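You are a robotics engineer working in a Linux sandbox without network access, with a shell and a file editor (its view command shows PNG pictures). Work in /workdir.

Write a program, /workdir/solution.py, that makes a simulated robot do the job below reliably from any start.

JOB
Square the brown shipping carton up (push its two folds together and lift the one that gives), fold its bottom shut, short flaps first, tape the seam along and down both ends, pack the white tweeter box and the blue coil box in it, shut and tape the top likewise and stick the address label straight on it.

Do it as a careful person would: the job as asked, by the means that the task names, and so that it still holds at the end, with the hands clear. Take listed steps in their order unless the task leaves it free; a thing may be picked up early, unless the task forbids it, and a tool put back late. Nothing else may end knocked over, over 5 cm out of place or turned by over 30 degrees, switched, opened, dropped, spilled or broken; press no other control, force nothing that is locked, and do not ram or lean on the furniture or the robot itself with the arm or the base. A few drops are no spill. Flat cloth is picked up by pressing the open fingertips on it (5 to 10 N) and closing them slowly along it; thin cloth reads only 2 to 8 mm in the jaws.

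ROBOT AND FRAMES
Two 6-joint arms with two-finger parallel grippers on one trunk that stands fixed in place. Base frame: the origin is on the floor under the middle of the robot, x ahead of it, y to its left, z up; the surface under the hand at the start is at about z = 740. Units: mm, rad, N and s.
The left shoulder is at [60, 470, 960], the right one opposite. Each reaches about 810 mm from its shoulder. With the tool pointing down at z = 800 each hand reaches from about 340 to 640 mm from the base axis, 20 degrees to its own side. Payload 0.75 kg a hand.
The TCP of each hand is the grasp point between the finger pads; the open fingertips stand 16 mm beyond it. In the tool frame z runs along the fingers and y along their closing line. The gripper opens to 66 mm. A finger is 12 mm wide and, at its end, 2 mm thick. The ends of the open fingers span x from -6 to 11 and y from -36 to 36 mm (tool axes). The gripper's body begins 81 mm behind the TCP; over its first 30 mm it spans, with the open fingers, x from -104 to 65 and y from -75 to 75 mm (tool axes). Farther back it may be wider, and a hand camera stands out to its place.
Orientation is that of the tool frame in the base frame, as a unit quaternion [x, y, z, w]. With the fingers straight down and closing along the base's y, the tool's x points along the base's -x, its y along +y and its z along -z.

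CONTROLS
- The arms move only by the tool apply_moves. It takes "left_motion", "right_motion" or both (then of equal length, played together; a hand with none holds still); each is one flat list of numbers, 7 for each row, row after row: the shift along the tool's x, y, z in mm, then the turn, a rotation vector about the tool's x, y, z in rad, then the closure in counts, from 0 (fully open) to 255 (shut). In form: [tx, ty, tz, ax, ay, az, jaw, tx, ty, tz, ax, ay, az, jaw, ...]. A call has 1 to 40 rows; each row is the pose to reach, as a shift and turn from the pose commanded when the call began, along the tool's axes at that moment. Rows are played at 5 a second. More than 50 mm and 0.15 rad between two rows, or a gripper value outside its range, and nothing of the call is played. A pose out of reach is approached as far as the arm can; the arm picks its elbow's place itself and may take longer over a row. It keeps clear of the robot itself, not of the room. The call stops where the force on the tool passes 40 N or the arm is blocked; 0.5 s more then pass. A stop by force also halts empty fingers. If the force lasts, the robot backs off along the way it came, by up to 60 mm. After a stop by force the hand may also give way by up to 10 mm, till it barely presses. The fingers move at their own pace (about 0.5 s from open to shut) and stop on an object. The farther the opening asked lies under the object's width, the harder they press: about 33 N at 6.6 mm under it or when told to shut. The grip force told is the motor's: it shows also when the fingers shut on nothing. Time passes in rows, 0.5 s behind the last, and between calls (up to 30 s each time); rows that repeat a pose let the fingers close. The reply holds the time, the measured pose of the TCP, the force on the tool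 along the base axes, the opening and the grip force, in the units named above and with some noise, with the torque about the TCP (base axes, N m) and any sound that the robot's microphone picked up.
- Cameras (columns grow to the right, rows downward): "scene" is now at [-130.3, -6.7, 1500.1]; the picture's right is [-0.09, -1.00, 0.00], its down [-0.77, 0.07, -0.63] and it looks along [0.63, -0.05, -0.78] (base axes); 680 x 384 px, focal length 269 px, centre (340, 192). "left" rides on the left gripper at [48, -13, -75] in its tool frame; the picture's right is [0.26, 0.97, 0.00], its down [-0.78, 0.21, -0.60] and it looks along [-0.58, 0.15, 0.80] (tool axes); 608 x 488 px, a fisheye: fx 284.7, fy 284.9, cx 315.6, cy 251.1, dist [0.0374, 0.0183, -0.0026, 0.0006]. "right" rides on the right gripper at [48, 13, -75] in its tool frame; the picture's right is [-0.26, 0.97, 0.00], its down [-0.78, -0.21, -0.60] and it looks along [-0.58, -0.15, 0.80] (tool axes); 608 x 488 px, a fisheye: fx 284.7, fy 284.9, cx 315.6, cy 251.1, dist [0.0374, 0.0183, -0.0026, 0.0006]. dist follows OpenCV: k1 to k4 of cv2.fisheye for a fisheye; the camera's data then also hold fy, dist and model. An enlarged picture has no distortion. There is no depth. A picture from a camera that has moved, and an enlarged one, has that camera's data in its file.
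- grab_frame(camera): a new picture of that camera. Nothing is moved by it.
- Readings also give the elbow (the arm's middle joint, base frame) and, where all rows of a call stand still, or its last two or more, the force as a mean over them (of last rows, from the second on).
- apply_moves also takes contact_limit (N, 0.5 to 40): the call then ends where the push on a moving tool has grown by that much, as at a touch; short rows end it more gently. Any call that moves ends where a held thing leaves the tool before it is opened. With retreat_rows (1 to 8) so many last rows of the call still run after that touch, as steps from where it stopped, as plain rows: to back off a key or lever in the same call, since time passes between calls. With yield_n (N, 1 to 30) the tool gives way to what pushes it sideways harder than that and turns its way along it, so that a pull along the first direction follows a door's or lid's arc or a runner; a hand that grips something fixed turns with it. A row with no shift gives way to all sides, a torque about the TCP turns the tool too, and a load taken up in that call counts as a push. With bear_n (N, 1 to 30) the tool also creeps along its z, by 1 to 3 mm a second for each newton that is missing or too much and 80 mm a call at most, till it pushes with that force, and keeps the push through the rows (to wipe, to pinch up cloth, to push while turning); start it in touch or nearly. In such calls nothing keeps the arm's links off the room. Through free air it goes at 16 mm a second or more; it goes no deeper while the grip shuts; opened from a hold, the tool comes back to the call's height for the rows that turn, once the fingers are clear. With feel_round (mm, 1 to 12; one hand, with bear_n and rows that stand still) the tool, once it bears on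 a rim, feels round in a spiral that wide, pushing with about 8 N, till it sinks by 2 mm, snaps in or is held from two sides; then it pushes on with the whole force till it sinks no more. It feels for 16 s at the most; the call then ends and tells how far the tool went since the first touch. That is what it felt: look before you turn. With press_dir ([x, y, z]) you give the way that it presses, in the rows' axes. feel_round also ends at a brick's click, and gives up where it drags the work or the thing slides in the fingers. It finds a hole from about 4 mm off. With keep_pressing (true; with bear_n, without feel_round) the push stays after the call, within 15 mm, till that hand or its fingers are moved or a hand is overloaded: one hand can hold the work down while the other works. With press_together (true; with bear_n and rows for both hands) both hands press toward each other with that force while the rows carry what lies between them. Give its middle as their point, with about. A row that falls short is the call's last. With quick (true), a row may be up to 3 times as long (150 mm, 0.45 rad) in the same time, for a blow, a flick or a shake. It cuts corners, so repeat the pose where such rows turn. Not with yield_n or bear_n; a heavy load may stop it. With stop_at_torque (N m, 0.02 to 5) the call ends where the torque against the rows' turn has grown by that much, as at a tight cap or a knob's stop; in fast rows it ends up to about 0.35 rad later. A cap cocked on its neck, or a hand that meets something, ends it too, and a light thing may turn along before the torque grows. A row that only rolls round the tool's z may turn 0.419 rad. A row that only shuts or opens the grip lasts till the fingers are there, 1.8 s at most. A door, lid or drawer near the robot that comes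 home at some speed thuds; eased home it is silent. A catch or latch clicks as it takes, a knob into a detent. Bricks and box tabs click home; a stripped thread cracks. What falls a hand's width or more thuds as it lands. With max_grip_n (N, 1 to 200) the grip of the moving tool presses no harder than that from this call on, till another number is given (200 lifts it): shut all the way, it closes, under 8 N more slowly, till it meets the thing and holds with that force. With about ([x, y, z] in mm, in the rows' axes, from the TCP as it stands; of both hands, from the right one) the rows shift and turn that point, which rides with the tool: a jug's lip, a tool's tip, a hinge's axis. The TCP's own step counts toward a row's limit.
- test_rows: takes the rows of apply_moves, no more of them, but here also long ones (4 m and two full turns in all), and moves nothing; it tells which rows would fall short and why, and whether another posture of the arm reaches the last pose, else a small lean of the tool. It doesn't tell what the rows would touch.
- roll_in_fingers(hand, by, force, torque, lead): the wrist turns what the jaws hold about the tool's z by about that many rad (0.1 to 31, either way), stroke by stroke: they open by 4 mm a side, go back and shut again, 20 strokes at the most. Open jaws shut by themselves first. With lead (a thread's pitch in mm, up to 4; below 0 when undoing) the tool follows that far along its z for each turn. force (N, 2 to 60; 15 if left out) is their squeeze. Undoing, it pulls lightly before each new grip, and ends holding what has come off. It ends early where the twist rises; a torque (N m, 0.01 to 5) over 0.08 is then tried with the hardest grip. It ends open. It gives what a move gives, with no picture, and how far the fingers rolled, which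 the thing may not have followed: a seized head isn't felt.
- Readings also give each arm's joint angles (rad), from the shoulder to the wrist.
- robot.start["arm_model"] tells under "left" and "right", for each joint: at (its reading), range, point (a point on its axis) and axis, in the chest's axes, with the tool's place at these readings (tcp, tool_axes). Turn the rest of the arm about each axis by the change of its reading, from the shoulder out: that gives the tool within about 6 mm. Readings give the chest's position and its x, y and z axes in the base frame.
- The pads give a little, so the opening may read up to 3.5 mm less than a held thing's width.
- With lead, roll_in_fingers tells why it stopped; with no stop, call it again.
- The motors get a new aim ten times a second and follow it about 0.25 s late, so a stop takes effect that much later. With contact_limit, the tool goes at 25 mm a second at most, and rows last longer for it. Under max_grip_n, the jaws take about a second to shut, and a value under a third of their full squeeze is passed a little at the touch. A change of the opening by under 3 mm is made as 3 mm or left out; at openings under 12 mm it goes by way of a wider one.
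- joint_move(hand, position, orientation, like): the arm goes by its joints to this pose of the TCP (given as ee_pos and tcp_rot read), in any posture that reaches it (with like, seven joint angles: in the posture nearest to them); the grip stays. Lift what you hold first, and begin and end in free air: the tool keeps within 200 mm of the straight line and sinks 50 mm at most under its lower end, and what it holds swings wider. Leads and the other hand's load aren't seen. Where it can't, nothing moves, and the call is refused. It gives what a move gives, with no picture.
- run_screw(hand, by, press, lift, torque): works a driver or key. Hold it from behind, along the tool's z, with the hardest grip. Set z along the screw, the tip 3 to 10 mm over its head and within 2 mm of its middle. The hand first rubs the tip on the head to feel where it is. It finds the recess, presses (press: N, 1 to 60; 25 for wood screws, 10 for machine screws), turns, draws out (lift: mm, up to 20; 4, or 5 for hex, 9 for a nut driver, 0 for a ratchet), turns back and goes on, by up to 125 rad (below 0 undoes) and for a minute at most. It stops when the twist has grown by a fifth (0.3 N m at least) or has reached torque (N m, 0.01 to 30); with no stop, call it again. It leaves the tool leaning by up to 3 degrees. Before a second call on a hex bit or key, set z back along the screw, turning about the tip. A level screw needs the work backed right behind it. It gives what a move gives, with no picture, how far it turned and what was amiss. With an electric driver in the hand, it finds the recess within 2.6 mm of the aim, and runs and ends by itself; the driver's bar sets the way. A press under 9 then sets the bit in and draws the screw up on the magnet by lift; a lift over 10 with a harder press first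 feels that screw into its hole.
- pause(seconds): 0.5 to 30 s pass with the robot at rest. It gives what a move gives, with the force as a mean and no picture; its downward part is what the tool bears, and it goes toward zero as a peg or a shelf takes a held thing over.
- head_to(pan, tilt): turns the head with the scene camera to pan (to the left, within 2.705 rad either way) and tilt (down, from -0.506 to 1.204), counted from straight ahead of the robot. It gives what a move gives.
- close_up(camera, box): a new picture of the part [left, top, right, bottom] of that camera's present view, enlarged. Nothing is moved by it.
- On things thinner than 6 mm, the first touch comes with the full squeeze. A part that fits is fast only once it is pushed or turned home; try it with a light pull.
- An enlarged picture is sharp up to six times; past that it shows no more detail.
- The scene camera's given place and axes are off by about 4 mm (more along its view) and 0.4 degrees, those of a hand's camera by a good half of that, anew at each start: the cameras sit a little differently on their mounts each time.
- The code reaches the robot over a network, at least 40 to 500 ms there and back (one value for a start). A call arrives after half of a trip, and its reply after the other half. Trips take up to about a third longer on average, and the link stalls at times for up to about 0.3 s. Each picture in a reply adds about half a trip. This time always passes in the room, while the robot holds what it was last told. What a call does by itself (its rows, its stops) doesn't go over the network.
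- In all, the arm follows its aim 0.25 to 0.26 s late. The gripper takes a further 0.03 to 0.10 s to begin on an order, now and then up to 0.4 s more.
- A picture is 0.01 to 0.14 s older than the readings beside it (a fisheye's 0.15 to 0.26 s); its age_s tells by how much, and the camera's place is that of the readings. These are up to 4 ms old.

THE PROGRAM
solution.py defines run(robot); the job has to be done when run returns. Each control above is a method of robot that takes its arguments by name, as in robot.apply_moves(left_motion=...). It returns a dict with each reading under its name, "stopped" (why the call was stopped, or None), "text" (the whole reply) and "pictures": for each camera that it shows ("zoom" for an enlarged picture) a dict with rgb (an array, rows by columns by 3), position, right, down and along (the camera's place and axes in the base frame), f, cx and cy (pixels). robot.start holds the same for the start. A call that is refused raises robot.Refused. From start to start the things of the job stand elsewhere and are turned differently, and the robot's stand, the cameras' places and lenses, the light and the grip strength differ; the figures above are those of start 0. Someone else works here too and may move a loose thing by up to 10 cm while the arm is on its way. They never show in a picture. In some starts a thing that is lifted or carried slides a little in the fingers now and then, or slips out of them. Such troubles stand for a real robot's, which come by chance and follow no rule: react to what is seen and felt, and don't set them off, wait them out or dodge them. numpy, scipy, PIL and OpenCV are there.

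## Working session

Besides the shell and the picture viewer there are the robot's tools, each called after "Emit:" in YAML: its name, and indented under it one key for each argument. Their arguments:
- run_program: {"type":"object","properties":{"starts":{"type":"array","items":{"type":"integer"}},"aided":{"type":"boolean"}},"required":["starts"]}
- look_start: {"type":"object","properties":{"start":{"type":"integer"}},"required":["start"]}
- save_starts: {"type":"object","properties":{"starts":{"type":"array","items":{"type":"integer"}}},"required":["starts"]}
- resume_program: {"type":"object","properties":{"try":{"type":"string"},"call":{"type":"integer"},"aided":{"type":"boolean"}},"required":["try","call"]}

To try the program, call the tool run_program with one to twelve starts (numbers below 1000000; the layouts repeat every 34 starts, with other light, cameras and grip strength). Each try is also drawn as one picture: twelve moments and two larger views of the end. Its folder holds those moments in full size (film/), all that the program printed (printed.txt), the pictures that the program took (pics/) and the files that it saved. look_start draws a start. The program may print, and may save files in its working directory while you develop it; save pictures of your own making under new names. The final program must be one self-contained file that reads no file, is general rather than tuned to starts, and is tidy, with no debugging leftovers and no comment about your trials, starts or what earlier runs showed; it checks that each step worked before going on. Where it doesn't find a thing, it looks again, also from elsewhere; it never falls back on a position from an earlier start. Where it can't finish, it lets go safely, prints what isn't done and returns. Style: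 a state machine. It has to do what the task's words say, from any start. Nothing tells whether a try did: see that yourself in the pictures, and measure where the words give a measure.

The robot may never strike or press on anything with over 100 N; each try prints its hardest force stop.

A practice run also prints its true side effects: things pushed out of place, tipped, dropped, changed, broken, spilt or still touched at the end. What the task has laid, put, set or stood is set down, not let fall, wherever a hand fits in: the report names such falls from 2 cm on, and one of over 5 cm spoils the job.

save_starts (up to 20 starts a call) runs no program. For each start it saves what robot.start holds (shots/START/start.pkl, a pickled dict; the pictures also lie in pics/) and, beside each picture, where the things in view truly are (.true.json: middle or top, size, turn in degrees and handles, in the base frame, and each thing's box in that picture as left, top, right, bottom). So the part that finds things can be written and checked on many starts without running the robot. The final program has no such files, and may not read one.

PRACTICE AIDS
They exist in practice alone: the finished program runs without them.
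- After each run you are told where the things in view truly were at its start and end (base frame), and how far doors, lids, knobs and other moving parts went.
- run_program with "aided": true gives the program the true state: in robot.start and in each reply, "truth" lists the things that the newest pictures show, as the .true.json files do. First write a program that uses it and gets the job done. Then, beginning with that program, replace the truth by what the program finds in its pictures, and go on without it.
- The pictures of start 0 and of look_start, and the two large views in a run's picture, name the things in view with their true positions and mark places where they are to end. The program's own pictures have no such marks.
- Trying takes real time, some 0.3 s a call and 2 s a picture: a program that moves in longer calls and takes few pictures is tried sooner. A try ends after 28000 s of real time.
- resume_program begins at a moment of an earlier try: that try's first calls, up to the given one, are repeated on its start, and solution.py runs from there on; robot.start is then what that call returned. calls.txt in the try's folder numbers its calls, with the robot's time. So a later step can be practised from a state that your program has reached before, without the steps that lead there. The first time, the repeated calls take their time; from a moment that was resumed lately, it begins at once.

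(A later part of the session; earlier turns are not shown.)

```bash
cd /workdir; cat src/h_job.py
```

```text
# ---------------------------------------------------------------- the job

STEPS = SQUARE, BOTTOM, PACK, TOP, STICK, TIDY = ('square the carton', 'shut the bottom', 'pack the boxes', 'shut the top',
                                                  'stick the label on straight', 'put the tray back')
CREASE_HEIGHTS = 9, 7.5, 10.5       # a fold gives only if it is pushed at the crease between its two layers
FOLD_ARC = (20, 22), (28, 16), (36, 12), (45, 9), (55, 7), (65, 5), (76, 4), (86, 3)      # its angle, and the push in mm
TRIES = 8
# After trouble a state begins anew, or these earlier ones do.
FALLBACK = {**dict.fromkeys(('push_open', 'take_fold', 'raise_fold', 'overbend', 'stand_up', 'fold_short', 'fold_long', 'lay_over'),
                            'find_carton'),
            **dict.fromkeys(('take_gun', 'tape', 'topple_gun', 'fetch_gun', 'shove_gun'), 'find_gun'), 'check_tape': 'hold_flaps'}


class Job:
    """The state machine. Each state does one step, checks it and returns the next state; after trouble the hands
    let go and the state begins anew, with a fresh look."""

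    def __init__(self, robot):
        self.rig = Rig(robot)
        self.scene = Scene(self.rig)
        self.planner = Planner(self.scene)
        self.things, self.arms = self.scene.things, self.rig.arms
        self.on_flaps = True            # the carton stands on its top flaps while its bottom is shut
        self.halves = 0                 # how many halves of the seam are taped
        self.stroked = False            # tape has been laid, but not looked at
        self.attempt = 0                # how often the present state has been tried before
        self.packed = []
        self.tray_home = self.gun_home = self.held_gun = self.way_down = self.pinch = None
        self.done = set()

    def run(self, state):
        tries = collections.Counter()
        while state:
            step = state.__name__, self.on_flaps, self.halves, len(self.packed)
            self.attempt = tries[step]
            tries[step] += 1
            if self.attempt == TRIES:
                break
            try:
                state = state()
            except Exception as trouble:        # whatever went wrong, the hands let go safely
                print(f'{state.__name__}: {trouble}')
                self.let_go()
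                state = getattr(self, FALLBACK.get(state.__name__, state.__name__))
        with contextlib.suppress(Trouble):
            if TIDY not in self.done and self.tray_home is not None:
                self.tidy_up()
        with contextlib.suppress(Trouble):
            self.scene.park(*HANDS)
        left = [step for step in STEPS if step not in self.done]
        print(f'Not done: {", ".join(left)}.' if left else 'The job is done.')

    def let_go(self):
        """Sets down what the right hand holds; opens the fingers a little and draws the hands back."""
        right = self.arms[RIGHT]
        for _ in range(3):
            with contextlib.suppress(Trouble):
                if right.holds and self.held_gun:
                    self.rig.move({RIGHT: [drawn_back(right.pose)]})
                    self.lay_gun_down()
                elif right.holds:
                    self.rig.advance(RIGHT, -Z, 240, step=5)
                    self.rig.grip(RIGHT, min(right.gap + 25, OPEN))
                    self.rig.shift(RIGHT, Z * 60)
        self.held_gun, self.scene.free_hands = None, HANDS
        things = [TABLE_TOP, *self.scene.solids()]
        near = {hand: arm.pose._replace(gap=min(arm.gap + 12, OPEN)) for hand, arm in self.arms.items()
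                if clearance(hull(arm.pose), things) < 40}
        for poses in (near, {hand: drawn_back(pose) for hand, pose in near.items()}) if near else ():
            with contextlib.suppress(Trouble):
                self.rig.move({hand: [pose] for hand, pose in poses.items()}, max_grip_n=200)

    # ------------------------------------------------------------ what several states need

    @property
    def carton(self):
        return self.things[CARTON].values

    @property
    def unpacked(self):
        return [name for name in BOXES if name not in self.packed]

    def lying(self, values):
        return Thing(functools.partial(lying_carton, shut=BOTTOM in self.done), values, [10], 4)

    def standing(self, values, on_flaps, short=0, long=0):
        return Thing(functools.partial(standing_carton, on_flaps=on_flaps), [*values[:3], short, short, long, long], [8] * 4)

    def reach_for(self, name, planner):
        def plan_for(values):
            rating, plan = planner(values)
            check(rating > -1, f'the {name} is out of reach')
            return plan

        return self.scene.reach_for(name, plan_for)

    def locate_tray(self):
        """Finds the tray, and the boxes that it has taken along."""
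        before = self.things[PARTS_TRAY].values
        values = self.scene.locate(PARTS_TRAY).values
        for name in self.unpacked:
            self.things[name].values = self.things[name].values + values - before
            self.scene.glance(name, SCENE, reach=30)
        return values

    def slide_tray(self, goal):
        """The left hand slides the tray, with what is in it, to the goal."""
        start = self.things[PARTS_TRAY].values
        if norm((goal - start)[:2]) < 12:
            return
        plan = self.reach_for(PARTS_TRAY, lambda values: self.planner.sliding(values, vec(*goal[:2], values[2])))
        self.rig.move(part(plan, 1, 2))
        self.rig.settle(LEFT)
        self.rig.move(part(plan, 2, 3), step=6)
        if self.arms[LEFT].tip[1] > self.scene.left - 5:        # beyond the table's edge a push would tip the tray
            depth, eased = 8, 0
            self.rig.shift(LEFT, -Z * depth, step=2)
        else:
            depth, eased = self.rig.advance(LEFT, -Z, 22, lag=2.5, step=2), 5
        check(depth, 'the fingertips do not find the table')
        self.rig.shift(LEFT, Z * (eased + 1))
        check(2 < self.rig.grip(LEFT, 0, 15) < 9, "the tray's rim was missed")
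        self.rig.shift(LEFT, -Z * eased)
        self.rig.move(offset(part(plan, 3, 4), {LEFT: Z * (1 - depth)}), step=8)
        self.rig.grip(LEFT, 17)
        self.rig.move(part(plan, 4))
        self.things[PARTS_TRAY].values = vec(*goal[:2], start[2])
        for name in self.unpacked:
            self.things[name].values = self.things[name].values + at(goal - start, 0)
        self.scene.park(LEFT)
        check(norm((self.locate_tray() - goal)[:2]) < 15, 'the tray did not come along')

    def squeeze(self, plan):
        """The left hand comes to its wall, and the right one presses the carton against it; gives the rest of the plan."""
        self.rig.move(part(plan, 1, 2))
        self.rig.settle(*HANDS)
        self.rig.move({LEFT: plan[LEFT][2:3]}, step=4)
        gone = self.rig.advance(RIGHT, unit(plan[RIGHT][2].place - plan[RIGHT][1].place), 44, lag=7, against=LEFT)
        check(gone, 'the fingertips do not meet the carton')
        tips = {hand: np.array([pose.place + pose.axes @ TIP for pose in poses]) for hand, poses in plan.items()}
        ways = [unit(right - left) * (gone - 14) for left, right in zip(tips[LEFT], tips[RIGHT])]
        return {LEFT: plan[LEFT][3:], RIGHT: [shifted(pose, -way) for pose, way in zip(plan[RIGHT], ways)][3:]}

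    def bring(self, room_at, spots, what):
        """Unless there is room where the carton stands, slides and turns it, stroke by stroke, to a spot with room."""
        carrying, goal = functools.partial(self.planner.carrying, on_flaps=self.on_flaps), None
        for strokes in range(9):
            here = self.scene.locate(CARTON).values[:3]
            if room_at(here) > (0 if strokes and apart(here, goal) < 15 else 3 - strokes / 3):
                return
            if goal is None:
                if self.planner.free(body(WORK_SPOTS[0]), CARTON, FEEDER) < 12:
                    self.slide_tray(self.planner.tray_away(self.locate_tray()))
                goal = choose(spots, lambda spot: least(rating(spot) for rating in (self.planner.stands, room_at)), what)
            end = self.planner.stroke(self.carton[:3], goal, TURNING_SPOTS, body, carrying)
            plan = self.squeeze(self.reach_for(CARTON, lambda values: carrying(values[:3], end)))
            self.rig.move(part(plan, 0, -1), step=8, angle=0.07)
            self.things[CARTON].values[:3] = end
            self.rig.move(part(plan, -1), step=20)
        raise Trouble('the carton does not come to its spot')

    def bring_to_work(self):
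        self.bring(functools.partial(self.planner.work_room, on_flaps=self.on_flaps), WORK_SPOTS, 'fold and tape the carton')

    def check_shut(self, hand):
        """The long flaps are shut if the fingertips that press on them are at the height of the walls."""
        height = self.arms[hand].tip[2] - wall_middle(self.on_flaps) - LONG_HINGE
        check(-8 < height < 10, 'the long flaps do not lie shut')

    # ------------------------------------------------------------ states: squaring up

    def survey(self):
        for hand in HANDS:
            self.rig.take_over(hand)
        self.things.clear()
        self.scene.park(*HANDS)
        self.rig.turn_head(-0.35, 0.85)
        self.scene.survey()
        self.scene.calibrate()
        self.tray_home, self.gun_home = (self.scene.locate(name).values.copy() for name in (PARTS_TRAY, TAPE_GUN))
        return self.make_room

    def make_room(self):
        self.slide_tray(self.planner.tray_away(self.locate_tray()))
        return self.lay_out

    def lay_out(self):
        """Slides the flat carton to where both hands reach its folds."""
        for strokes in range(9):
            if self.planner.flat_room(self.scene.locate(CARTON).values) > 3 - strokes / 3:
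                return self.push_open
            end = self.planner.stroke(self.carton, self.planner.flat_spot(self.carton), FLAT_SPOTS, flat_carton, self.planner.dragging)
            plan = self.reach_for(CARTON, lambda values: self.planner.dragging(values, end))
            self.rig.move(part(plan, 1, 2))
            depths = {hand: self.rig.advance(hand, -Z, 36, lag=8 if hand == LEFT else 5.5) for hand in plan}
            check(all(depths.values()), 'the fingertips do not meet the carton')
            plan = offset(plan, {hand: Z * (10 - depth) for hand, depth in depths.items()})
            self.rig.move(part(plan, 2, -1), step=8)
            self.things[CARTON].values = end
            self.rig.move(part(plan, -1), step=20)
        raise Trouble('the flat carton does not come to its spot')

    def flank(self, plan):
        """Takes the hands down beside the folds, the left one to the table."""
        self.rig.move(part(plan, 1, 2))
        self.rig.settle(*HANDS)
        check(self.rig.advance(LEFT, -Z, 21, lag=2.5), 'the left fingertips do not find the table')

    def push_open(self):
        """Pushes the folds together, and lifts the right one as it gives."""
        self.flank(self.reach_for(CARTON, lambda values: self.planner.squaring(opened(values, 0))))
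        frame, left, right = Frame(opened(self.carton, 0)), self.arms[LEFT], self.arms[RIGHT]
        check(self.rig.advance(RIGHT, -Z, 21, lag=2.5), 'the right fingertip does not find the table')
        level = right.tip[2] + CREASE_HEIGHTS[self.attempt % len(CREASE_HEIGHTS)]
        self.rig.shift(RIGHT, Z * (level - right.aim.place[2] - (right.aim.axes @ TIP)[2]))
        self.rig.settle(RIGHT)
        check(self.rig.advance(RIGHT, -frame.u, 60, lag=14, stall=0.3, level=level), 'the folds were missed')
        fold = (left.aim.place + left.aim.axes @ TIP - frame.middle) @ frame.u
        self.things[CARTON] = self.lying([*frame(fold + LENGTH / 2 + 2)[:2], frame.yaw, 28])
        span, lift = norm(right.tip - left.tip), [shifted(right.aim, Z * up - frame.u * push) for up, push in ((0, 0), (24, 0), (27, 7))]
        self.rig.move({RIGHT: lift[1:]}, step=4)
        self.rig.move({RIGHT: [on_arc(Frame(self.carton), shear, push) for shear, push in FOLD_ARC[:2]]}, step=10)
        if norm(right.tip - left.tip) > span - 3:
            self.rig.move({RIGHT: [*lift[1::-1], shifted(lift[0], frame.u * 25)]}, step=8)
            raise Trouble('the fold does not give')
        return self.raise_fold

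    def take_fold(self):
        """Takes up the carton again where it has sprung back, part of the way or all of it."""
        if self.carton[3] < 12:
            self.things[CARTON] = Thing(flat_carton, vec(*Frame(self.carton)(WIDTH / 2)[:2], self.carton[2]))
            return self.lay_out
        self.flank(self.reach_for(CARTON, self.planner.squaring))
        self.rig.move({RIGHT: [on_arc(Frame(self.carton), self.carton[3], push, -5) for push in (-8, 12)]}, step=4)
        return self.raise_fold

    def raise_fold(self):
        frame = Frame(self.carton)
        self.rig.move({RIGHT: [on_arc(frame, shear, push) for shear, push in FOLD_ARC if shear >= min(self.carton[3] + 5, 86)]}, step=10)
        self.carton[3] = 86
        check(self.scene.glance(CARTON, SCENE, reach=30) and self.carton[3] > 70, 'the carton has not risen')
        return self.overbend

    def overbend(self):
        """Bends the creases well past square, and holds them there, so that they spring back to square."""
        frame = Frame(self.carton)
        check(self.rig.advance(RIGHT, -Z, 30, step=2), 'the finger does not meet the carton')
        start = self.arms[RIGHT].aim.place - on_arc(frame, self.carton[3], 0).place
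        self.rig.shift(LEFT, Z * 8 - frame.u * 10)
        self.scene.park(LEFT)
        self.rig.move({RIGHT: [shifted(on_arc(frame, shear, 0), start) for shear in (*range(90, 131, 5), 132)]}, step=10)
        self.rig.wait(90)
        self.rig.move({RIGHT: [on_arc(frame, shear, 3) for shear in (128, 120, 110, 100, 95)] + [on_arc(frame, 90, -5, 70)]}, step=10)
        self.carton[3] = 90
        check(self.scene.glance(CARTON, SCENE) and abs(self.carton[3] - 90) < 6, 'the carton is not square')
        self.done.add(SQUARE)
        return self.stand_up

    def find_carton(self):
        """Looks how the carton has come to rest, and goes on from there."""
        self.scene.park(*HANDS)
        place, upended = self.carton[:3], BOTTOM not in self.done
        if SQUARE not in self.done:
            cases = [(self.lying([*place, shear]), self.take_fold) for shear in (5, 30, 55, 85)]
        elif upended or PACK in self.done:
            cases = [(self.standing(place, upended), self.fold_short), (self.lying([*place, 90]), self.stand_up),
                     *((self.standing(place, upended, 90, long), self.fold_long) for long in (0, SPRUNG))]
        else:
            cases = [(self.standing(place, False), self.pack), (self.lying([*place, 90]), self.stand_up),
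                     (self.standing(place, True, 90, 90), self.lay_over)]
        state = cases[self.scene.tell(CARTON, [thing for thing, _ in cases], 200, 48)][1]
        self.on_flaps = upended or state == self.lay_over
        return state

    def stand_up(self):
        """Takes the lying carton by its upper long flap, and stands it with that end up."""
        goal = self.planner.standing_spot(self.carton, self.on_flaps)
        plan = self.reach_for(CARTON, lambda values: self.planner.raising(values, goal, self.on_flaps))
        self.rig.move(part(plan, 1, 2))
        self.rig.settle(RIGHT)
        self.rig.move(part(plan, 2, 3))
        self.rig.move(part(plan, 3, 4), step=5, rest=5, max_grip_n=200)
        check(0.8 < self.arms[RIGHT].gap < 12, 'the flap was missed')
        self.things[CARTON] = self.standing(goal, self.on_flaps)
        self.rig.carry(RIGHT, plan[RIGHT][4:7], step=10, angle=0.07)
        self.rig.advance(RIGHT, -Z, 70, step=4)
        self.rig.grip(RIGHT, 30)
        self.rig.shift(RIGHT, Z * 75)
        self.scene.park(RIGHT)
        check(self.scene.glance(CARTON, SCENE), 'the carton does not stand')
        return self.fold_short if self.on_flaps else self.pack

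    # ------------------------------------------------------------ states: shutting an end

    def fold_short(self):
        self.bring_to_work()
        plan = self.reach_for(CARTON, lambda values: self.planner.short_flaps(values, self.on_flaps))
        self.rig.move(part(plan, 1, 2), max_grip_n=200)
        self.rig.settle(*HANDS)
        self.rig.move(part(plan, 2, -5), step=8)
        for k in (-5, -4, -3):
            with contextlib.suppress(Stopped):
                self.rig.move(part(plan, k, k + 1), rest=4)
        self.rig.move(part(plan, -3), step=15)
        self.carton[3:5] = 90
        return self.fold_long

    def fold_long(self):
        plan = self.reach_for(CARTON, lambda values: self.planner.long_flaps(values, self.on_flaps))
        self.rig.move(part(plan, 1, 2))
        self.rig.settle(*HANDS)
        self.rig.move(part(plan, 2), step=6)
        for hand in HANDS:
            self.rig.advance(hand, -Z, 30, lag=2.5)
            self.check_shut(hand)
        clear = wall_middle(self.on_flaps) + LONG_HINGE + 78
        self.rig.move({hand: [raised(hand, arm.aim, clear, 0)] for hand, arm in self.arms.items()})
        return self.hold_flaps

    def hold_flaps(self):
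        """Brings the half of the seam that is not taped to the right, and holds the flaps down with the left hand."""
        self.carton[5:7] = 90 if self.halves else SPRUNG
        self.scene.park(RIGHT)
        self.bring_to_work()
        self.scene.park(RIGHT)
        plan = self.reach_for(CARTON, lambda values: (0, {LEFT: [hold_pose(values, self.on_flaps, up) for up in (75, 15)]}))
        self.rig.settle(LEFT)
        self.rig.move(part(plan, 1), step=8)
        self.rig.advance(LEFT, -Z, 51, lag=9)
        self.check_shut(LEFT)
        self.carton[5:7] = 90
        return self.take_gun

    def take_gun(self):
        self.scene.free_hands = [RIGHT]
        plan = self.reach_for(TAPE_GUN, self.planner.arming)
        check(self.scene.glance(CARTON, SCENE, reach=30), 'the carton is not where it was held')
        if apart(self.things[TAPE_GUN].values, self.gun_home) > 50:
            self.gun_home = self.things[TAPE_GUN].values[:3]
        self.raise_gun(plan, gun_plan(self.gun_home))
        return self.tape

    def grip_handle(self, plan):
        self.rig.move({RIGHT: [shifted(plan[RIGHT][1], Z * 15)]})
        self.rig.settle(RIGHT)
        self.rig.move(part(plan, 1, 2), step=5)
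        check(15 < self.rig.grip(RIGHT, 0) < 30, "the tape gun's handle was missed")

    def raise_gun(self, plan, way_down):
        self.grip_handle(plan)
        del self.things[TAPE_GUN]
        self.held_gun, self.way_down = IN_LINE, way_down[RIGHT][::-1]
        self.rig.carry(RIGHT, plan[RIGHT][2:], step=15, angle=0.08, rest=4)

    def lay_gun_down(self):
        *arc, down, above = self.way_down
        self.rig.carry(RIGHT, [*arc, down._replace(gap=0)], step=15, angle=0.08)
        self.rig.grip(RIGHT, OPEN)
        self.things[TAPE_GUN], self.held_gun = Thing(resting_gun, self.gun_home), None
        self.rig.move({RIGHT: [above]})

    def tape(self):
        """Tapes from the middle of the seam to its right end, and down that end."""
        for first, last in ((0, 2), (2, 3), (3, 7), (7, 8), (8, None)):
            check(self.arms[RIGHT].holds, 'the tape gun is not in the hand')
            self.held_gun = self.scene.measure(RIGHT, self.held_gun, gun)
            self.rig.move(roller_plan(self.carton, self.on_flaps, self.held_gun, ROLLER_WAY[first:last]), step=8, angle=0.06, rest=4)
        self.stroked = True
        self.lay_gun_down()
        self.rig.move({LEFT: [hold_pose(self.carton, self.on_flaps, 70)]})
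        self.scene.free_hands = HANDS
        return self.check_tape

    def find_gun(self):
        """Looks how the gun has come to rest, in case it has slipped from the hand."""
        self.scene.park(*HANDS)
        self.scene.tell(TAPE_GUN, [Thing(resting_gun, [*self.gun_home, *rest], [4, 8]) for rest in GUN_RESTS], 330, 180)
        values = self.things[TAPE_GUN].values
        values[2] = wrap(values[2])
        if values[4]:
            return self.topple_gun
        if values[3] or apart(values, self.gun_home) > 40:
            return self.fetch_gun
        return self.check_tape if self.stroked else self.hold_flaps

    def topple_gun(self):
        plan = self.reach_for(TAPE_GUN, self.planner.toppling)
        self.rig.move(part(plan, 1, 2))
        self.rig.settle(RIGHT)
        self.rig.move(part(plan, 2), step=8)
        return self.find_gun

    def fetch_gun(self):
        """Takes the gun up and lays it on its plate: in its place, or turned if the wrist cannot do it in one go."""
        lying = self.things[TAPE_GUN].values

        def ways(roll, swing):
            return self.planner.fetching(lying, roll), self.planner.fetching(self.gun_home + Z * swing, roll + lying[3])

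        options = [(roll, swing) for swing in (0, 45, -45, 90, -90) for roll in (lying[3], lying[3] + 180)]
        room_left, (roll, swing) = best(options, lambda option: min(rating for rating, _ in ways(*option)), 2)
        if room_left < 0:
            return self.shove_gun
        way_down = ways(roll, swing)[1][1]
        self.raise_gun(self.reach_for(TAPE_GUN, lambda values: self.planner.fetching(values, roll)), way_down)
        self.scene.travel(RIGHT, self.way_down[0])
        self.lay_gun_down()
        return self.find_gun

    def shove_gun(self):
        plan = self.reach_for(TAPE_GUN, lambda values: self.planner.shoving(values, self.gun_home))
        self.grip_handle(plan)
        self.rig.move(part(plan, 2, -1), step=8)
        self.rig.grip(RIGHT, OPEN)
        self.rig.move(part(plan, -1))
        return self.find_gun

    def check_tape(self):
        self.stroked = False
        frame = Frame(self.scene.locate(CARTON).values)
        top = wall_middle(self.on_flaps) - TABLE + LONG_HINGE
        self.scene.travel(RIGHT, view_pose(self.carton, self.on_flaps), rest=6)
        picture = self.rig.look(RIGHT)
        check(taped(picture, [frame(along, 0, top) for along in range(0, 101, 10)], frame.v), 'the seam is not taped')
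        check(taped(picture, [frame(LENGTH / 2 + CARD, 0, top - down) for down in range(15, 41, 5)], frame.v),
              'the tape does not run down the end')
        self.halves += 1
        if self.halves == 1:
            self.carton[2] -= 180
            return self.hold_flaps
        self.halves = 0
        self.done.add(BOTTOM if self.on_flaps else TOP)
        return self.lay_over if self.on_flaps else self.take_label

    def lay_over(self):
        self.bring(lambda carton: self.planner.lying_spot(carton)[0] * 2, WORK_SPOTS, 'lay the carton over')
        lying = self.planner.lying_spot(self.carton[:3])[1]
        plan = self.squeeze(self.reach_for(CARTON, lambda values: self.planner.tipping(values, lying)))
        self.rig.move(plan, step=8, angle=0.06)
        for hand in HANDS:      # a fingertip that has dug into the card comes free as the fingers open
            self.rig.grip(hand, OPEN)
        self.on_flaps = False
        self.things[CARTON] = self.lying(lying)
        self.scene.park(*HANDS)
        check(self.scene.glance(CARTON, SCENE), 'the carton does not lie on its side')
        return self.stand_up

    # ------------------------------------------------------------ states: packing and labelling

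    def pack(self):
        name = self.unpacked[0]
        floor = TABLE + 4 + sum(BOXES[other][2] for other in self.packed)
        self.scene.locate(CARTON)
        self.slide_tray(self.planner.tray_near(self.locate_tray(), self.carton))
        plan = self.reach_for(name, lambda values: self.planner.packing(name, values, self.carton, floor))
        self.rig.move({RIGHT: [shifted(plan[RIGHT][1], Z * 32)]})
        self.rig.settle(RIGHT)
        self.rig.move(part(plan, 1, 2), step=6)
        check(abs(self.rig.grip(RIGHT, 0, 10) - BOXES[name][0]) < 5, f'the {name} box was missed')
        self.rig.carry(RIGHT, plan[RIGHT][2:6], step=15)
        check(abs(self.arms[RIGHT].gap - BOXES[name][0]) < 5, f'the {name} box has slipped')
        self.rig.move(part(plan, 6), step=3)
        self.rig.grip(RIGHT, OPEN)
        self.rig.move({RIGHT: [plan[RIGHT][4]._replace(gap=OPEN)]})
        self.packed.append(name)
        del self.things[name]
        if self.unpacked:
            return self.pack
        self.done.add(PACK)
        return self.fold_short

    def take_label(self):
        self.scene.park(*HANDS)
        self.things[CARTON] = Thing(shut_carton, self.carton[:3])
        pinches = self.planner.pinches(self.scene.locate(FEEDER).values)
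        self.bring(lambda carton: self.planner.labelling(carton, pinches)[0], LABEL_SPOTS, 'stick the label on')
        self.pinch = self.planner.labelling(self.carton, pinches)[1]
        plan = self.reach_for(FEEDER, lambda values: self.planner.peeling(values, *self.pinch))
        self.rig.move(part(plan, 1, 2))
        self.rig.settle(LEFT)
        self.rig.move(part(plan, 2, 3), step=4)
        self.rig.grip(LEFT, 0)
        self.rig.move(part(plan, 4), step=5)
        return self.lay_label

    def lay_label(self):
        """The left hand lays the label down as the cameras guide it; the right one holds it while the left lets go."""
        held, roll = pinched(*self.pinch), self.pinch[1]
        spot = label_spot(self.carton)
        self.scene.travel(LEFT, self.planner.laying(spot, held, roll)[1][LEFT][0], skeleton(label(*held[:2])))
        self.scene.travel(RIGHT, view_pose(spot, False))
        check(self.scene.glance(CARTON, SCENE, RIGHT), 'the carton is not in its place')
        spot = label_spot(self.carton)
        for _ in range(2):
            self.rig.settle(LEFT)
            held = self.scene.measure(LEFT, held, label)
            plan = self.planner.laying(spot, held, roll)[1]
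            self.rig.move(part(plan, 0, 1), rest=4)
        self.rig.move(part(plan, 1, 6), step=4)
        self.scene.travel(RIGHT, dab_pose(spot, 20, 70))
        self.dab(spot, 20)
        self.rig.move(part(plan, 6), step=4)
        self.scene.park(LEFT)
        self.rig.shift(RIGHT, Z * 50)
        self.things[STUCK_LABEL] = Thing(stuck_label, spot)
        return self.press_label

    def press_label(self):
        self.scene.park(RIGHT)
        check(self.scene.glance(STUCK_LABEL, SCENE, reach=40), 'the label is not on the carton')
        spot = self.things[STUCK_LABEL].values
        self.scene.travel(RIGHT, dab_pose(spot, 48, 50))
        for along in (48, -15, -48):
            self.dab(spot, along)
            self.rig.shift(RIGHT, Z * 30)
        self.scene.park(RIGHT)
        self.scene.locate(CARTON)
        check(self.scene.glance(STUCK_LABEL, SCENE, reach=40), 'the label is not on the carton')
        if abs(self.things[STUCK_LABEL].yaw - self.carton[2]) < 5:
            self.done.add(STICK)
        return self.tidy_up

    def dab(self, spot, along):
        self.rig.move({RIGHT: [dab_pose(spot, along, 25), dab_pose(spot, along, 8)]})
        self.rig.advance(RIGHT, -Z, 24, lag=3)

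    def tidy_up(self):
        self.scene.park(RIGHT)
        self.slide_tray(self.tray_home)
        self.done.add(TIDY)


def run(robot):
    job = Job(robot)
    job.run(job.survey)
```

```bash
cd /workdir; cat src/d_rig.py src/c_things.py
```

```text
# ---------------------------------------------------------------- the robot

SCENE = 'scene'
SHOULDER_LIFT = np.eye(6)[1]


class Stopped(Trouble):
    """The robot ended a move early."""


def corrected(picture, errors):
    """The picture with its camera's true place. Errors: six joint offsets, then the mount's shift and turn."""
    read = true = Pose(np.zeros(3), np.eye(3))
    if picture['camera'] in HANDS:
        read, true = (forward(picture['camera'], picture['joints'] + offsets) for offsets in (0, errors[:6]))
    place, axes = picture['given']
    right, down, along = (true.axes @ matrix(errors[9:]) @ read.axes.T @ axes).T
    return {**picture, 'position': true.place + true.axes @ (read.axes.T @ (place - read.place) + errors[6:9]),
            'right': right, 'down': down, 'along': along}


class Arm:
    """One arm: the pose wanted (aim), the pose sent for it, and where the hand has got to."""

    def __init__(self, hand, reply):
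        self.hand, self.errors = hand, np.zeros(12)
        self.play = vec((0.12, 1.1, 0.38, 0.1, 0.2, 0.18), (0, -0.5, -0.1, 0, -0.1, 0))     # friction and sag
        self.read(reply)
        self.restart(OPEN)

    def read(self, reply):
        self.joints = np.delete(reply[self.hand + '_joint angles'], 2)
        self.gap, self.force = reply[self.hand + '_finger_gap'], vec(*reply[self.hand + '_ft_force'])
        self.reading = vec(*reply[self.hand + '_ee_pos']), vec(*reply[self.hand + '_tcp_rot'])

    def restart(self, gap):
        """After a stop the robot counts its rows from where the hand is."""
        self.aim, self.sent = self.pose._replace(gap=gap), forward(self.hand, self.joints)
        self.slack, self.trim = np.zeros(6), np.zeros((2, 6))

    def recalibrate(self, errors):
        self.aim = forward(self.hand, inverse(self.hand, self.aim) + (errors - self.errors)[:6])._replace(gap=self.aim.gap)
        self.errors = errors

    @property
    def pose(self):
        return forward(self.hand, self.joints + self.errors[:6])

    @property
    def tip(self):
        return self.pose.place + self.pose.axes @ TIP

    @property
    def lag(self):
        return self.pose.place - self.aim.place

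    @property
    def holds(self):
        return self.aim.gap == 0 and self.gap > 1.5

    def command(self, pose):
        """Takes a new aim, and gives the pose to send for it: one that leads by the joints' friction and sag."""
        q = inverse(self.hand, pose)
        travel = np.degrees(q - inverse(self.hand, self.aim))
        self.aim, self.slack = pose, np.clip(self.slack + np.clip(travel / 0.12, -1.2, 1.2), -1, 1)
        far = (norm(wrist(self.hand, pose)[:2]) - 450) / 100
        friction, sag = self.play + self.trim + np.outer((0.2, -0.3), SHOULDER_LIFT) * far
        lead = np.radians(self.slack * friction + sag)
        return forward(self.hand, q + lead - self.errors[:6])._replace(gap=pose.gap)

    def shortfall(self):
        """The friction and the sag that would explain what the hand, at rest in free air, misses its aim by."""
        miss = np.clip(np.degrees(inverse(self.hand, self.aim) - self.joints - self.errors[:6]), -1, 1)
        return vec(self.slack, np.ones(6)) * miss * (np.abs(self.slack) > 0.9), miss


class Rig:
    """The robot's controls, in the base frame and calibrated."""

    def __init__(self, robot):
        self.robot = robot
        self.arms = {hand: Arm(hand, robot.start) for hand in HANDS}
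        self.head_errors, self.view = np.zeros(12), None

    def call(self, control, **arguments):
        try:
            reply = getattr(self.robot, control)(**arguments)
        except self.robot.Refused as refusal:
            raise Trouble(f'{control} was refused: {refusal}') from None
        if 'left_joint angles' in reply:
            for arm in self.arms.values():
                arm.read(reply)
        return reply

    def take_over(self, hand):
        """A small move by the joints makes the robot count its rows from where the hand is."""
        place, rotation = self.arms[hand].reading
        place = place + Z * 10 + unit(at(SHOULDER[hand] - place, 0)) * 30
        self.call('joint_move', hand=hand, position=place.tolist(), orientation=rotation.tolist())
        self.arms[hand].restart(self.arms[hand].aim.gap)

    def wait(self, seconds):
        for part in np.diff(np.linspace(0, seconds, int(np.ceil(seconds / 30)) + 1)):
            self.call('pause', seconds=float(part))

    def move(self, plan, step=12.0, angle=0.1, rest=2, **options):
        """Takes each hand of the plan through its poses, in time with the other, and rests there for some rows."""
        aims = {hand: [self.arms[hand].aim] for hand in plan}
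        for goals in zip(*plan.values()):
            n = max(steps(aims[hand][-1], goal, step, angle) for hand, goal in zip(plan, goals))
            for path, goal in zip(aims.values(), goals):
                start = path[-1]
                goal = goal._replace(gap=start.gap) if goal.gap is None else goal
                path += [between(start, goal, k / n) for k in range(1, n + 1)]
        for hand, path in aims.items():
            limit = min(room(hand, path[0]), 0) - 3
            check(all(room(hand, pose) > limit for pose in path[1:]), f'the {hand} hand cannot follow its path')
        rows = {hand: [self.arms[hand].sent] for hand in plan}
        for poses in list(zip(*aims.values()))[1:]:
            goals = [self.arms[hand].command(pose) for hand, pose in zip(plan, poses)]
            n = max(steps(path[-1], goal, 48, 0.145) for path, goal in zip(rows.values(), goals))
            for path, goal in zip(rows.values(), goals):
                path += [between(path[-1], goal, k / n) for k in range(1, n + 1)]
        rows = {hand: path[1:] + path[-1:] * rest for hand, path in rows.items()}
        for first in range(0, len(rows[hand]), 40):
            self.send({hand: path[first:first + 40] for hand, path in rows.items()}, options)

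    def send(self, rows, options):
        motions = {}
        for hand, path in rows.items():
            place, axes, _ = self.arms[hand].sent
            motions[hand + '_motion'] = [float(x) for pose in path for x in (
                *(axes.T @ (pose.place - place)), *rotvec(axes.T @ pose.axes), round(255 * (1 - pose.gap / OPEN)))]
        reply = self.call('apply_moves', **motions, **options)
        short = re.search(r'(\w+) hand out of reach.*?row (\d+)(?:.*?short by ([\d.]+) mm)?', reply['text'])
        for hand, arm in self.arms.items():
            if reply['stopped'] or short and hand in rows:
                arm.restart(rows[hand][-1].gap if hand in rows else arm.aim.gap)
        if reply['stopped']:
            raise Stopped(reply['stopped'])
        for hand, path in rows.items():
            self.arms[hand].sent = path[int(short[2]) - 1 if short else -1]
        if short:       # the robot counts its next rows from as far as the arm could go
            arm = self.arms[short[1]]
            arm.sent = shifted(arm.sent, -unit(wrist(arm.hand, arm.sent)) * float(short[3] or 0))
            raise Stopped(short[0])

    def carry(self, hand, poses, **options):
        """Takes a hand that holds something through the poses; after a stop it goes on from where it is."""
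        arm, path = self.arms[hand], filled([self.arms[hand].aim, *poses])[1:]
        for _ in range(2):
            with contextlib.suppress(Stopped):
                return self.move({hand: poses}, **options)
            check(arm.holds, f'the {hand} hand has lost what it held')
            poses = path[np.argmin([norm(pose.place - arm.aim.place) for pose in path]):]
        self.move({hand: poses}, **options)

    def shift(self, hand, by, gap=None, **options):
        self.move({hand: [shifted(self.arms[hand].aim, by, gap)]}, **options)

    def grip(self, hand, gap, force=200):
        """Opens or shuts the fingers, and gives the opening that they have come to."""
        self.shift(hand, 0, gap, rest=7, max_grip_n=force)
        return self.arms[hand].gap

    def settle(self, *hands):
        for _ in range(3):
            off = [self.arms[hand] for hand in hands if norm(self.arms[hand].lag) > 1.5]
            if not off:
                break
            for arm in off:
                change, miss = arm.shortfall()
                arm.trim += 0.4 * change
                arm.slack = np.where(np.abs(miss) > 0.12, np.sign(miss), arm.slack)
            self.move({arm.hand: [arm.aim] for arm in off})

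    def advance(self, hand, way, distance, lag=4.0, step=3.0, stall=0.6, against=None, level=None):
        """Moves a hand along the way till it stalls, missing that share of each step, and has fallen behind by `lag`;
        gives how far, or None. What a hand that it presses against gives way counts too. Till they touch, the
        fingertips are kept at the `level`."""
        def behind():
            return ((self.arms[against].lag if against else 0) - self.arms[hand].lag) @ way

        if way[2] < -0.9:       # near its shoulder an arm is much stiffer upward
            give = (norm((self.arms[hand].tip - SHOULDER[hand])[:2]) / 450) ** 2 / 2.5
            step, lag = min(step, 10 * give), min(lag, 17 * give)
        free = behind()
        for gone in np.arange(step, distance + step, step):
            before = behind()
            rise = 0.6 * np.clip(level - self.arms[hand].tip[2], -3, 3) if level and before - free < 1 else 0
            self.shift(hand, way * step + Z * rise, rest=1)
            if gone == step or behind() - before < stall * step:
                free = behind()
            if behind() - free > lag or self.arms[hand].force[2] > 28:
                return gone
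        return None

    def turn_head(self, pan, tilt):
        self.call('head_to', pan=pan, tilt=tilt)
        self.view = self.look(SCENE)

    def look(self, camera, points=None):
        """A calibrated picture; the scene camera zooms in on the points."""
        if points is None or camera != SCENE:
            picture = self.call('grab_frame', camera=camera)['pictures'][camera]
        else:
            pixels, size = project(self.view, points), vec(*self.view['rgb'].shape[1::-1])
            half = size / 2 * np.clip((np.ptp(pixels, axis=0) + 24) / size, 1 / 5, 1).max()
            middle = np.clip((pixels.min(0) + pixels.max(0)) / 2, half, size - half)
            box = [int(round(x)) for x in (*(middle - half), *(middle + half))]
            picture = self.call('close_up', camera=camera, box=box)['pictures']['zoom']
        axes = np.stack([picture['right'], picture['down'], picture['along']], 1)
        picture = {**picture, 'camera': camera, 'given': (vec(*picture['position']), axes), 'maps': {}}
        if camera == SCENE:
            return corrected(picture, self.head_errors)
        return corrected({**picture, 'joints': self.arms[camera].joints}, self.arms[camera].errors)


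# ---------------------------------------------------------------- the things of the job
# Each model turns [x, y, yaw, ...] into solids.

LENGTH, WIDTH, WALL, FLAP, CARD = 220.0, 150.0, 101.0, 74.0, 3.5
LONG_HINGE, SHORT_HINGE = 52.0, 48.0            # from the middle of the walls
SPRUNG = 53.0                                   # the angle that a folded long flap springs back to
FLAT_LENGTH, FLAT_WIDTH = 370.0, 252.5
BOXES = {'white': (56.0, 75.0, 48.0), 'blue': (50.0, 85.0, 40.0)}
TRAY, TRAY_FLOOR = (190.0, 140.0, 13.0), TABLE + 5
LABEL, FEEDER_TOP = (115.0, 76.5), TABLE + 75
HANDLE = vec(-234.5, 33.5, 0)                   # in the gun's axes: from the roller, x along the handle
GUN_RESTS = [(0, 0), (180, 0), (-90, -20.6), (-90, 49.4)]       # roll and pitch: on either side, or upright on the tape


def placed(values, z, parts):
    axes = turn(Z, values[2])
    return [Solid(at(values, z) + axes @ vec(*offset), axes, shape, colour) for offset, shape, colour in parts]


def flat_carton(values):
    """About its middle; the yaw points from the short top panel to the long one."""
    return placed(values, TABLE, [((-75, 0, 1.75), block(218, FLAT_WIDTH, CARD), 'card'),
                                  ((75, 0, 10.5), block(219, FLAT_WIDTH, CARD), 'card'),
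                                  ((0.5, 0, 5.5), block(FLAT_LENGTH - 1, 245, 5), 'card')])


def tube(middle, axes, shear, upper, lower):
    """The opened carton: x runs along the long walls, z along the tube. The flaps at its two ends are folded
    inward by the angles in `upper` and `lower`, in the order -x, +x, -y, +y."""
    across = heading(shear)
    solids = []
    for k, (offset, along, length, hinge) in enumerate([
            (-X * LENGTH / 2, -across, WIDTH, SHORT_HINGE), (X * LENGTH / 2, across, WIDTH, SHORT_HINGE),
            (-across * WIDTH / 2, X, LENGTH, LONG_HINGE), (across * WIDTH / 2, -X, LENGTH, LONG_HINGE)]):
        out = np.cross(along, Z)
        wall = np.stack([along, -out, Z], 1)
        solids.append(Solid(middle + axes @ (offset + out * CARD / 2), axes @ wall, block(length + 3, CARD, WALL), 'card'))
        for end, angle in ((1, upper[k]), (-1, lower[k])):
            flap = wall @ turn(X, -end * angle)
            place = offset + Z * end * hinge + flap @ vec(0, -CARD / 2, end * FLAP / 2)
            solids.append(Solid(middle + axes @ place, axes @ flap, block(length - 4, CARD, FLAP), 'card'))
    return solids


def lying_carton(values, shut=False):
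    """About the long wall that it lies on: [x, y, yaw, shear]. Its far end may be shut."""
    middle = Frame(values)(WIDTH / 2 * cos(values[3]), 0, CARD + WIDTH / 2 * sin(values[3]))
    return tube(middle, turn(Z, values[2]) @ turn(X, 90), values[3], [0] * 4, [90 * shut] * 4)


def wall_middle(on_flaps):
    return TABLE + LONG_HINGE + (FLAP if on_flaps else 0.3)


def standing_carton(values, on_flaps):
    """On its top flaps or on its shut bottom: [x, y, yaw, four upper flap angles]."""
    return tube(at(values, wall_middle(on_flaps)), turn(Z, values[2]), 90, values[3:7], [90 * (not on_flaps)] * 4)


def shut_carton(values):
    return standing_carton([*values, 90, 90, 90, 90], False)


def tray(values):
    rim = tuple((x * (TRAY[0] / 2 - 13) + 13 * cos(a + b), y * (TRAY[1] / 2 - 13) + 13 * sin(a + b))
                for a, x, y in ((0, 1, 1), (90, -1, 1), (180, -1, -1), (270, 1, -1)) for b in (0, 45, 90))
    return placed(values, TABLE, [((0, 0, 8), prism(rim, 5), 'orange')])


def box(name, values, floor=TRAY_FLOOR):
    width, length, height = BOXES[name]
    top = (0, block(width, length, 1)) if name == 'white' else (12.3, block(43, 45, 1))
    return placed(values, floor, [((0, 0, height / 2 - 0.5), block(width, length, height - 1), name),
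                                  ((0, top[0], height - 0.5), top[1], 'bright')])


def feeder(values):
    """About the label's middle; the yaw points from the label's free end into the feeder."""
    return placed(values, TABLE, [((30, 0, 36), block(108, 118, 72), 'dark'), ((0, 0, 75), block(*LABEL, 0.5), 'bright')])


def label(middle, axes):
    return [Solid(middle, axes, block(*LABEL, 0.5), 'white')]


def stuck_label(values):
    return label(at(values, wall_middle(False) + LONG_HINGE + CARD), turn(Z, values[2]))


def gun(roller, axes):
    """The tape gun about its roller; z points to the side that is up as it lies."""
    plate = prism(((6, 2), (-75, 72), (-180, 72), (-180, 18), (-5, -6)), 3)
    parts = [((-105.5, 59, 1.5), drum(53.7, 47), 'orange'), (HANDLE + X * 3, block(124, 21, 31), 'red'),
             ((0, 0, -27.5), plate, None), ((0, 0, 0), drum(12, 52), None), ((-105.5, 59, 27), block(14, 14, 4), None)]
    return [Solid(roller + axes @ vec(*offset), axes, shape, colour) for offset, shape, colour in parts]


def resting_gun(values):
    """About the middle of its handle: [x, y, yaw], and after a fall also its roll and pitch."""
    roll, pitch = values[3:] if len(values) > 3 else (0, 0)
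    axes = turn(Z, values[2]) @ turn(Y, pitch) @ turn(X, roll)
    lowest = min(corners(solid)[:, 2].min() for solid in gun(-axes @ HANDLE, axes) if solid.colour != 'red')
    return gun(at(values, TABLE - lowest) - axes @ HANDLE, axes)
```

```bash
cd /workdir; cat src/f_plans.py
```

```text
# ---------------------------------------------------------------- plans
# A plan gives each hand its poses, the first of them in free air. A carton's u points to the right.

def part(plan, first, last=None):
    return {hand: poses[first:last] for hand, poses in plan.items()}


def offset(plan, shifts):
    return {hand: [shifted(pose, shifts.get(hand, 0)) for pose in poses] for hand, poses in plan.items()}


def drawn_back(pose):
    return shifted(pose, Z * 20 - pose.axes[:, 2] * 40)


def rim_plan(start, goal, tilt, roll):
    """The left hand takes the tray by its left rim and slides it to the goal."""
    side = 90 * round((90 - start[2]) / 90)

    def grip(values, up, gap):
        out = heading(values[2] + side) * (TRAY[side % 180 // 90] / 2 - 4)
        return put(at(values, TABLE + up) + out, tool(values[2] + side + 180, tilt, roll), gap)

    return {LEFT: [grip(start, 90, 17), grip(start, 25, 17), grip(start, 12, 17), grip(goal, 12, 0), grip(goal, 90, 17)]}


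def drag_plan(hand, start, goal, point, toward, tilt, roll):
    """Shut fingertips press on a point of the flat carton and slide it; they go on a little for what they trail."""
    path = [Frame(start + (goal - start) * share)(*point) for share in np.linspace(0, 1, 7)]
    path.append(path[-1] + (path[-1] - path[-2]) * 9 / max(norm(path[-1] - path[-2]), 2))
    stations = [(path[0], 90), (path[0], 22), *((place, 12) for place in path), (path[-1], 90)]
    return {hand: [put(place + Z * up, tool(toward, tilt, roll), 0) for place, up in stations]}


def opened(flat, shear):
    """The values of the lying tube that the flat carton opens into."""
    return vec(*Frame(flat)(-75)[:2], flat[2], shear)


def fold_pad(frame, along, up):
    """The open right hand, with the edge of its outer pad at this point of the lying carton's midline."""
    return put(frame(along, 0, up), turn(frame.v, 14) @ tool(frame.yaw + 90), OPEN, vec(0, -33, 16))


def on_arc(frame, shear, push, up=0.0):
    """The pad at the rising fold, pushing toward the other one."""
    return fold_pad(frame, LENGTH / 2 + 2 + WIDTH * cos(shear) - push, 3 + WIDTH * sin(shear) + up)


def square_plan(lying, swing, tilt):
    """The left fingertips come down behind the left fold, and the right pad beside the right one, to raise it."""
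    frame, shear = Frame(lying), lying[3]
    axes, slide = flush(frame.yaw + swing, tilt, frame.u), np.clip(frame.yaw + 63, -20, 20) / 2
    return {LEFT: [put(frame(-LENGTH / 2 - back, slide, up), axes, 0) for back, up in ((25, 90), (9, 9), (7, 0), (7, 0))],
            RIGHT: [on_arc(frame, shear, -8, 87), on_arc(frame, shear, -8, 6), on_arc(frame, 60, 5), on_arc(frame, 132, 3)]}


def raise_plan(lying, goal, on_flaps, swing, tilt):
    """The right hand takes the lying tube by its upper long flap, turns that end up, and stands it at the goal."""
    start, end = Frame(lying), Frame(goal)

    def pinch(across, up, gap):
        return put(start(WIDTH * cos(lying[3]) / 2, across, WIDTH + 3 + up), tool(start.yaw + 90, tilt, -90) @ turn(Y, swing), gap)

    def hang(up, lean):
        return put(end(0, WIDTH / 2, wall_middle(on_flaps) - TABLE + 88 + up), tool(end.yaw + 90, lean, -90) @ turn(Y, swing), 0)

    held, high = pinch(-92, 22, 0), hang(75 if on_flaps else 110, -8)
    lifted = shifted(held, Z * (high.place[2] - held.place[2]) * 0.75)
    return {RIGHT: [pinch(-135, 70, OPEN), pinch(-143, 0, OPEN), pinch(-88, 0, OPEN), held,
                    between(lifted, high, 0.3), high, hang(40, -5), hang(0, -5), hang(90, 0)]}


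def short_flap_plan(carton, on_flaps, tilt):
    """Each hand's inner finger folds a short flap in; then the fingers close over flap and wall to crease it."""
    frame, hinge = Frame(carton), wall_middle(on_flaps) - TABLE + SHORT_HINGE
    stations = [(-25, 120, OPEN), (-16, 56, OPEN)]
    stations += [(54 * sin(a) - 2 * cos(a), 54 * cos(a) + 2 * sin(a), OPEN) for a in (*range(0, 121, 15), 130)]
    stations += [(26, -36, 30), (16, -36, 20), (42, -30, OPEN), (50, 10, OPEN), (45, 110, OPEN)]
    plan = {}
    for hand, side, lean in ((LEFT, -1, tilt), (RIGHT, 1, 12)):
        axes = turn(frame.u, 12) @ tool(frame.yaw + 90 + 90 * side, lean, 90 * side)
        inner = -np.sign(axes[:, 1] @ frame.u) * side
        plan[hand] = [put(frame(side * (LENGTH / 2 - inward), 15, hinge + up), axes, gap, TIP + Y * inner * gap / 2)
                      for inward, up, gap in stations]
    return plan


def hold_pose(carton, on_flaps, up, along=-78.0, across=0.0, gap=60):
    """The left hand over the long flaps."""
    frame = Frame(carton)
    return put(frame(along, across, wall_middle(on_flaps) - TABLE + LONG_HINGE + up), tool(frame.yaw, 40, 180), gap)


def long_flap_plan(carton, on_flaps):
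    """The left hand folds the near long flap and the right hand the far one, opposite each other."""
    frame, hinge = Frame(carton), wall_middle(on_flaps) - TABLE + LONG_HINGE
    stations = [(118, 115), (118, 58), (84, 58), (62, 56), (42, 50), (28, 34), (22, 15), (24, 0)]
    return {LEFT: [hold_pose(carton, on_flaps, up, -48, -min(across, 106), 0) for across, up in stations],
            RIGHT: [put(frame(-62, across, hinge + up), tool(frame.yaw + 180, 30, 180), 0) for across, up in stations]}


def carry_plan(start, goal, up, lean, swing, roll):
    """Both hands' shut tips squeeze the standing carton and slide it from start to goal. The tools lean off their
    walls, and swing by so much at most toward an easy azimuth."""
    side = 90 * round((-72 - (start[2] + goal[2]) / 2) / 90)
    stations = [(start, 195, 24), (start, up, 14)]
    stations += [(start + (goal - start) * gone, up, 0) for gone in np.linspace(0, 1, 7)]
    stations += [(goal, up, 16), (goal, 195, 24)]
    plan = {LEFT: [], RIGHT: []}
    for values, height, gap in stations:
        for hand, inward, easy in ((LEFT, values[2] + side, -75), (RIGHT, values[2] + side + 180, 120)):
            point = at(values, TABLE + height) - heading(inward) * ((WIDTH if side % 180 else LENGTH) / 2 + CARD + gap)
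            swung = np.clip(wrap(easy - inward), -swing, swing)
            axes = flush(inward + swung, np.degrees(np.arcsin(sin(lean) / cos(swung))), heading(inward))
            plan[hand].append(put(point, axes @ turn(Z, roll), 0))
    return plan


def tip_plan(carton, lying, lean, first, roll):
    """Both hands squeeze the short walls near the robot, and lay the carton over on its far wall. The tools turn
    along about its length, from the angle `first`. Its foot is brought back in the air, as it would jam on the table."""
    start, end = Frame(carton), Frame(lying)
    top = wall_middle(True) - TABLE

    def pair(angle, gap, up):
        share = min(angle / 66, 1)
        foot = start(0, WIDTH / 2 + 1) * (1 - share) + end(0, -top) * share
        frame = Frame([*foot[:2], start.yaw + (end.yaw - start.yaw) * share])
        across, height = -132 * cos(angle) + (top + 3) * sin(angle), 132 * sin(angle) + (top + 3) * cos(angle)
        return {hand: put(frame(side * (LENGTH / 2 + CARD + gap), across, height + up),
                          turn(frame.u, first - min(angle, 60)) @ tool(frame.yaw + 90 + 90 * side, lean, roll), 0)
                for hand, side in ((LEFT, -1), (RIGHT, 1))}

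    poses = [pair(0, 24, 70), pair(0, 14, 0), pair(0, 0, 0), *(pair(a, 0, 9) for a in (5, 15, 30, 45, 60)),
             pair(70, 0, 6), pair(80, 0, 4), pair(87, 2, 2), pair(87, 18, 4), pair(87, 24, 60)]
    return {hand: [both[hand] for both in poses] for hand in HANDS}


def gun_plan(values, roll=0, draw=None):
    """The right hand takes the gun by its handle and raises it, drawing its roller along the table, till it hangs in line."""
    frame, draw = Frame(values), draw or np.clip(norm(values[:2] - SHOULDER[RIGHT][:2]) - 280, 30, 170)
    arc = [Pose(frame(245 - 245 * cos(rise) + 28 * sin(rise) - draw * min(rise / 40, 1), 0, 245 * sin(rise) + 28 * cos(rise)),
                tool(frame.yaw, tilt, roll), 0) for rise, tilt in ((0, 0), (15, 0), (30, 5), (40, 20), (48, 41), (62, 28), (76, 13))]
    return {RIGHT: [shifted(arc[0], Z * 90, OPEN), shifted(arc[0], 0, OPEN), *arc[1:], shifted(arc[-1], Z * 40),
                    Pose(vec(430, -560, 1130), tool(frame.yaw, 10, roll), 0)]}


def shove_plan(start, goal, along, tilt, roll):
    """The right hand takes the lying gun by its handle and slides it to the goal."""
    stations = [(0, 90, OPEN), (0, 0, OPEN), *((gone, 0, 0) for gone in (0.25, 0.5, 0.75, 1)), (1, 90, OPEN)]
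    frames = [(Frame(start + (goal - start) * gone), up, gap) for gone, up, gap in stations]
    return {RIGHT: [Pose(frame(along, 0, 28 + up), tool(frame.yaw, tilt, roll), gap) for frame, up, gap in frames]}


def topple_plan(edge, way, swing, tilt):
    """The shut right fingertips tip the upright gun over this edge; they rise along its side as they push."""
    arc = [(88 * sin(angle) - 50 * cos(angle), 88 * cos(angle) + 65 * sin(angle)) for angle in (0, 15, 30, 45)]
    return {RIGHT: [put(edge + way * along + Z * up, tool(azimuth(way) + swing, tilt), 0)
                    for along, up in ((-80, 200), (-80, 80), *arc, (15, 200))]}


def roller_plan(carton, on_flaps, held, stations):
    """The right hand with the gun; each station: the roller's place along the seam and over the top, the gun's lean."""
    frame, poses = Frame(carton), []
    for along, up, lean in stations:
        x = -Z * cos(lean) - frame.u * sin(lean)
        axes = np.stack([x, np.cross(frame.v, x), frame.v], 1) @ held.axes.T
        poses.append(put(frame(along, 0, wall_middle(on_flaps) - TABLE + LONG_HINGE + 1.5 + up), axes, 0, held.place))
    return {RIGHT: poses}


def pack_plan(name, values, carton, floor, tilt, side):
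    """The right hand takes a box across its width, and sets it down in the middle of the carton."""
    frame, grip = Frame(carton), BOXES[name][2] - 20
    take, leave = tool(values[2] + side, tilt), tool(frame.yaw + 90, tilt)
    over = wall_middle(False) + LONG_HINGE + FLAP + grip + 32
    away = at(values, TABLE) - frame.middle
    beside = frame.middle + unit(away) * min(norm(away), 220)
    return {RIGHT: [*(put(at(values, TRAY_FLOOR + grip + up), take, gap) for up, gap in ((75, OPEN), (0, OPEN), (60, 0))),
                    put(at(beside, over), take, 0),
                    *(put(at(frame(0, 20), z), leave, 0) for z in (over, floor + grip + 20, floor + grip - 3))]}


def peel_plan(values, swing, roll, tilt):
    """The left hand pinches the label's free end and lifts it off the feeder."""
    frame = Frame(values)
    stations = [(-20, 90, 30), (-24, 12, 30), (0, 0, 30), (0, 0, 0), (-5, 20, 0), (-10, 60, 0), (-30, 140, 0)]
    return {LEFT: [put(frame(along - 43, 0, FEEDER_TOP - TABLE + up), tool(frame.yaw + swing, tilt, roll), gap)
                   for along, up, gap in stations]}


def pinched(swing, roll):
    """The label's middle and axes in the tool's axes, as that pinch takes it."""
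    axes = turn(Y, -swing * roll / 90) @ np.stack([Z, X, Y], 1)
    return Pose(TIP + axes[:, 0] * 43, axes)


def label_spot(carton):
    return vec(*Frame(carton)(0, -22)[:2], carton[2])


def lay_plan(spot, held, roll, tilt):
    """The left hand lays the label down straight, from its far end on, lets go and draws back."""
    frame, top = Frame(spot), wall_middle(False) - TABLE + LONG_HINGE + 2
    axes = tool(frame.yaw, tilt, roll) @ turn(Y, np.degrees(np.arctan(held.axes[2, 1] / held.axes[0, 1])))
    stations = [(-15, 100, 0), (-15, 75, 0), (-27, 50, 0), (-37, 30, 0), (-41, 15, 0), (-43, 7, 0),
                (-43, 9, 10), (-52, 10, 10), (-65, 12, 10), (-80, 25, 10), (-90, 70, 10)]
    pinched = TIP + X * (held.place - held.axes[:, 0] * 43)[0]
    return {LEFT: [put(frame(along, 0, top + up), axes, gap, pinched) for along, up, gap in stations]}


def view_pose(carton, on_flaps):
    """The right hand's camera looks along the carton's top, and at its right end."""
    frame = Frame(carton)
    return put(frame(215, 0, wall_middle(on_flaps) - TABLE + LONG_HINGE + 75), tool(frame.yaw + 180, 5), OPEN)


def dab_pose(spot, along, up):
    """The half open right fingertips over the label."""
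    frame = Frame(spot)
    return put(frame(along, 0, wall_middle(False) - TABLE + LONG_HINGE + 2 + up), tool(frame.yaw + 180, 25, 180), 46)
```

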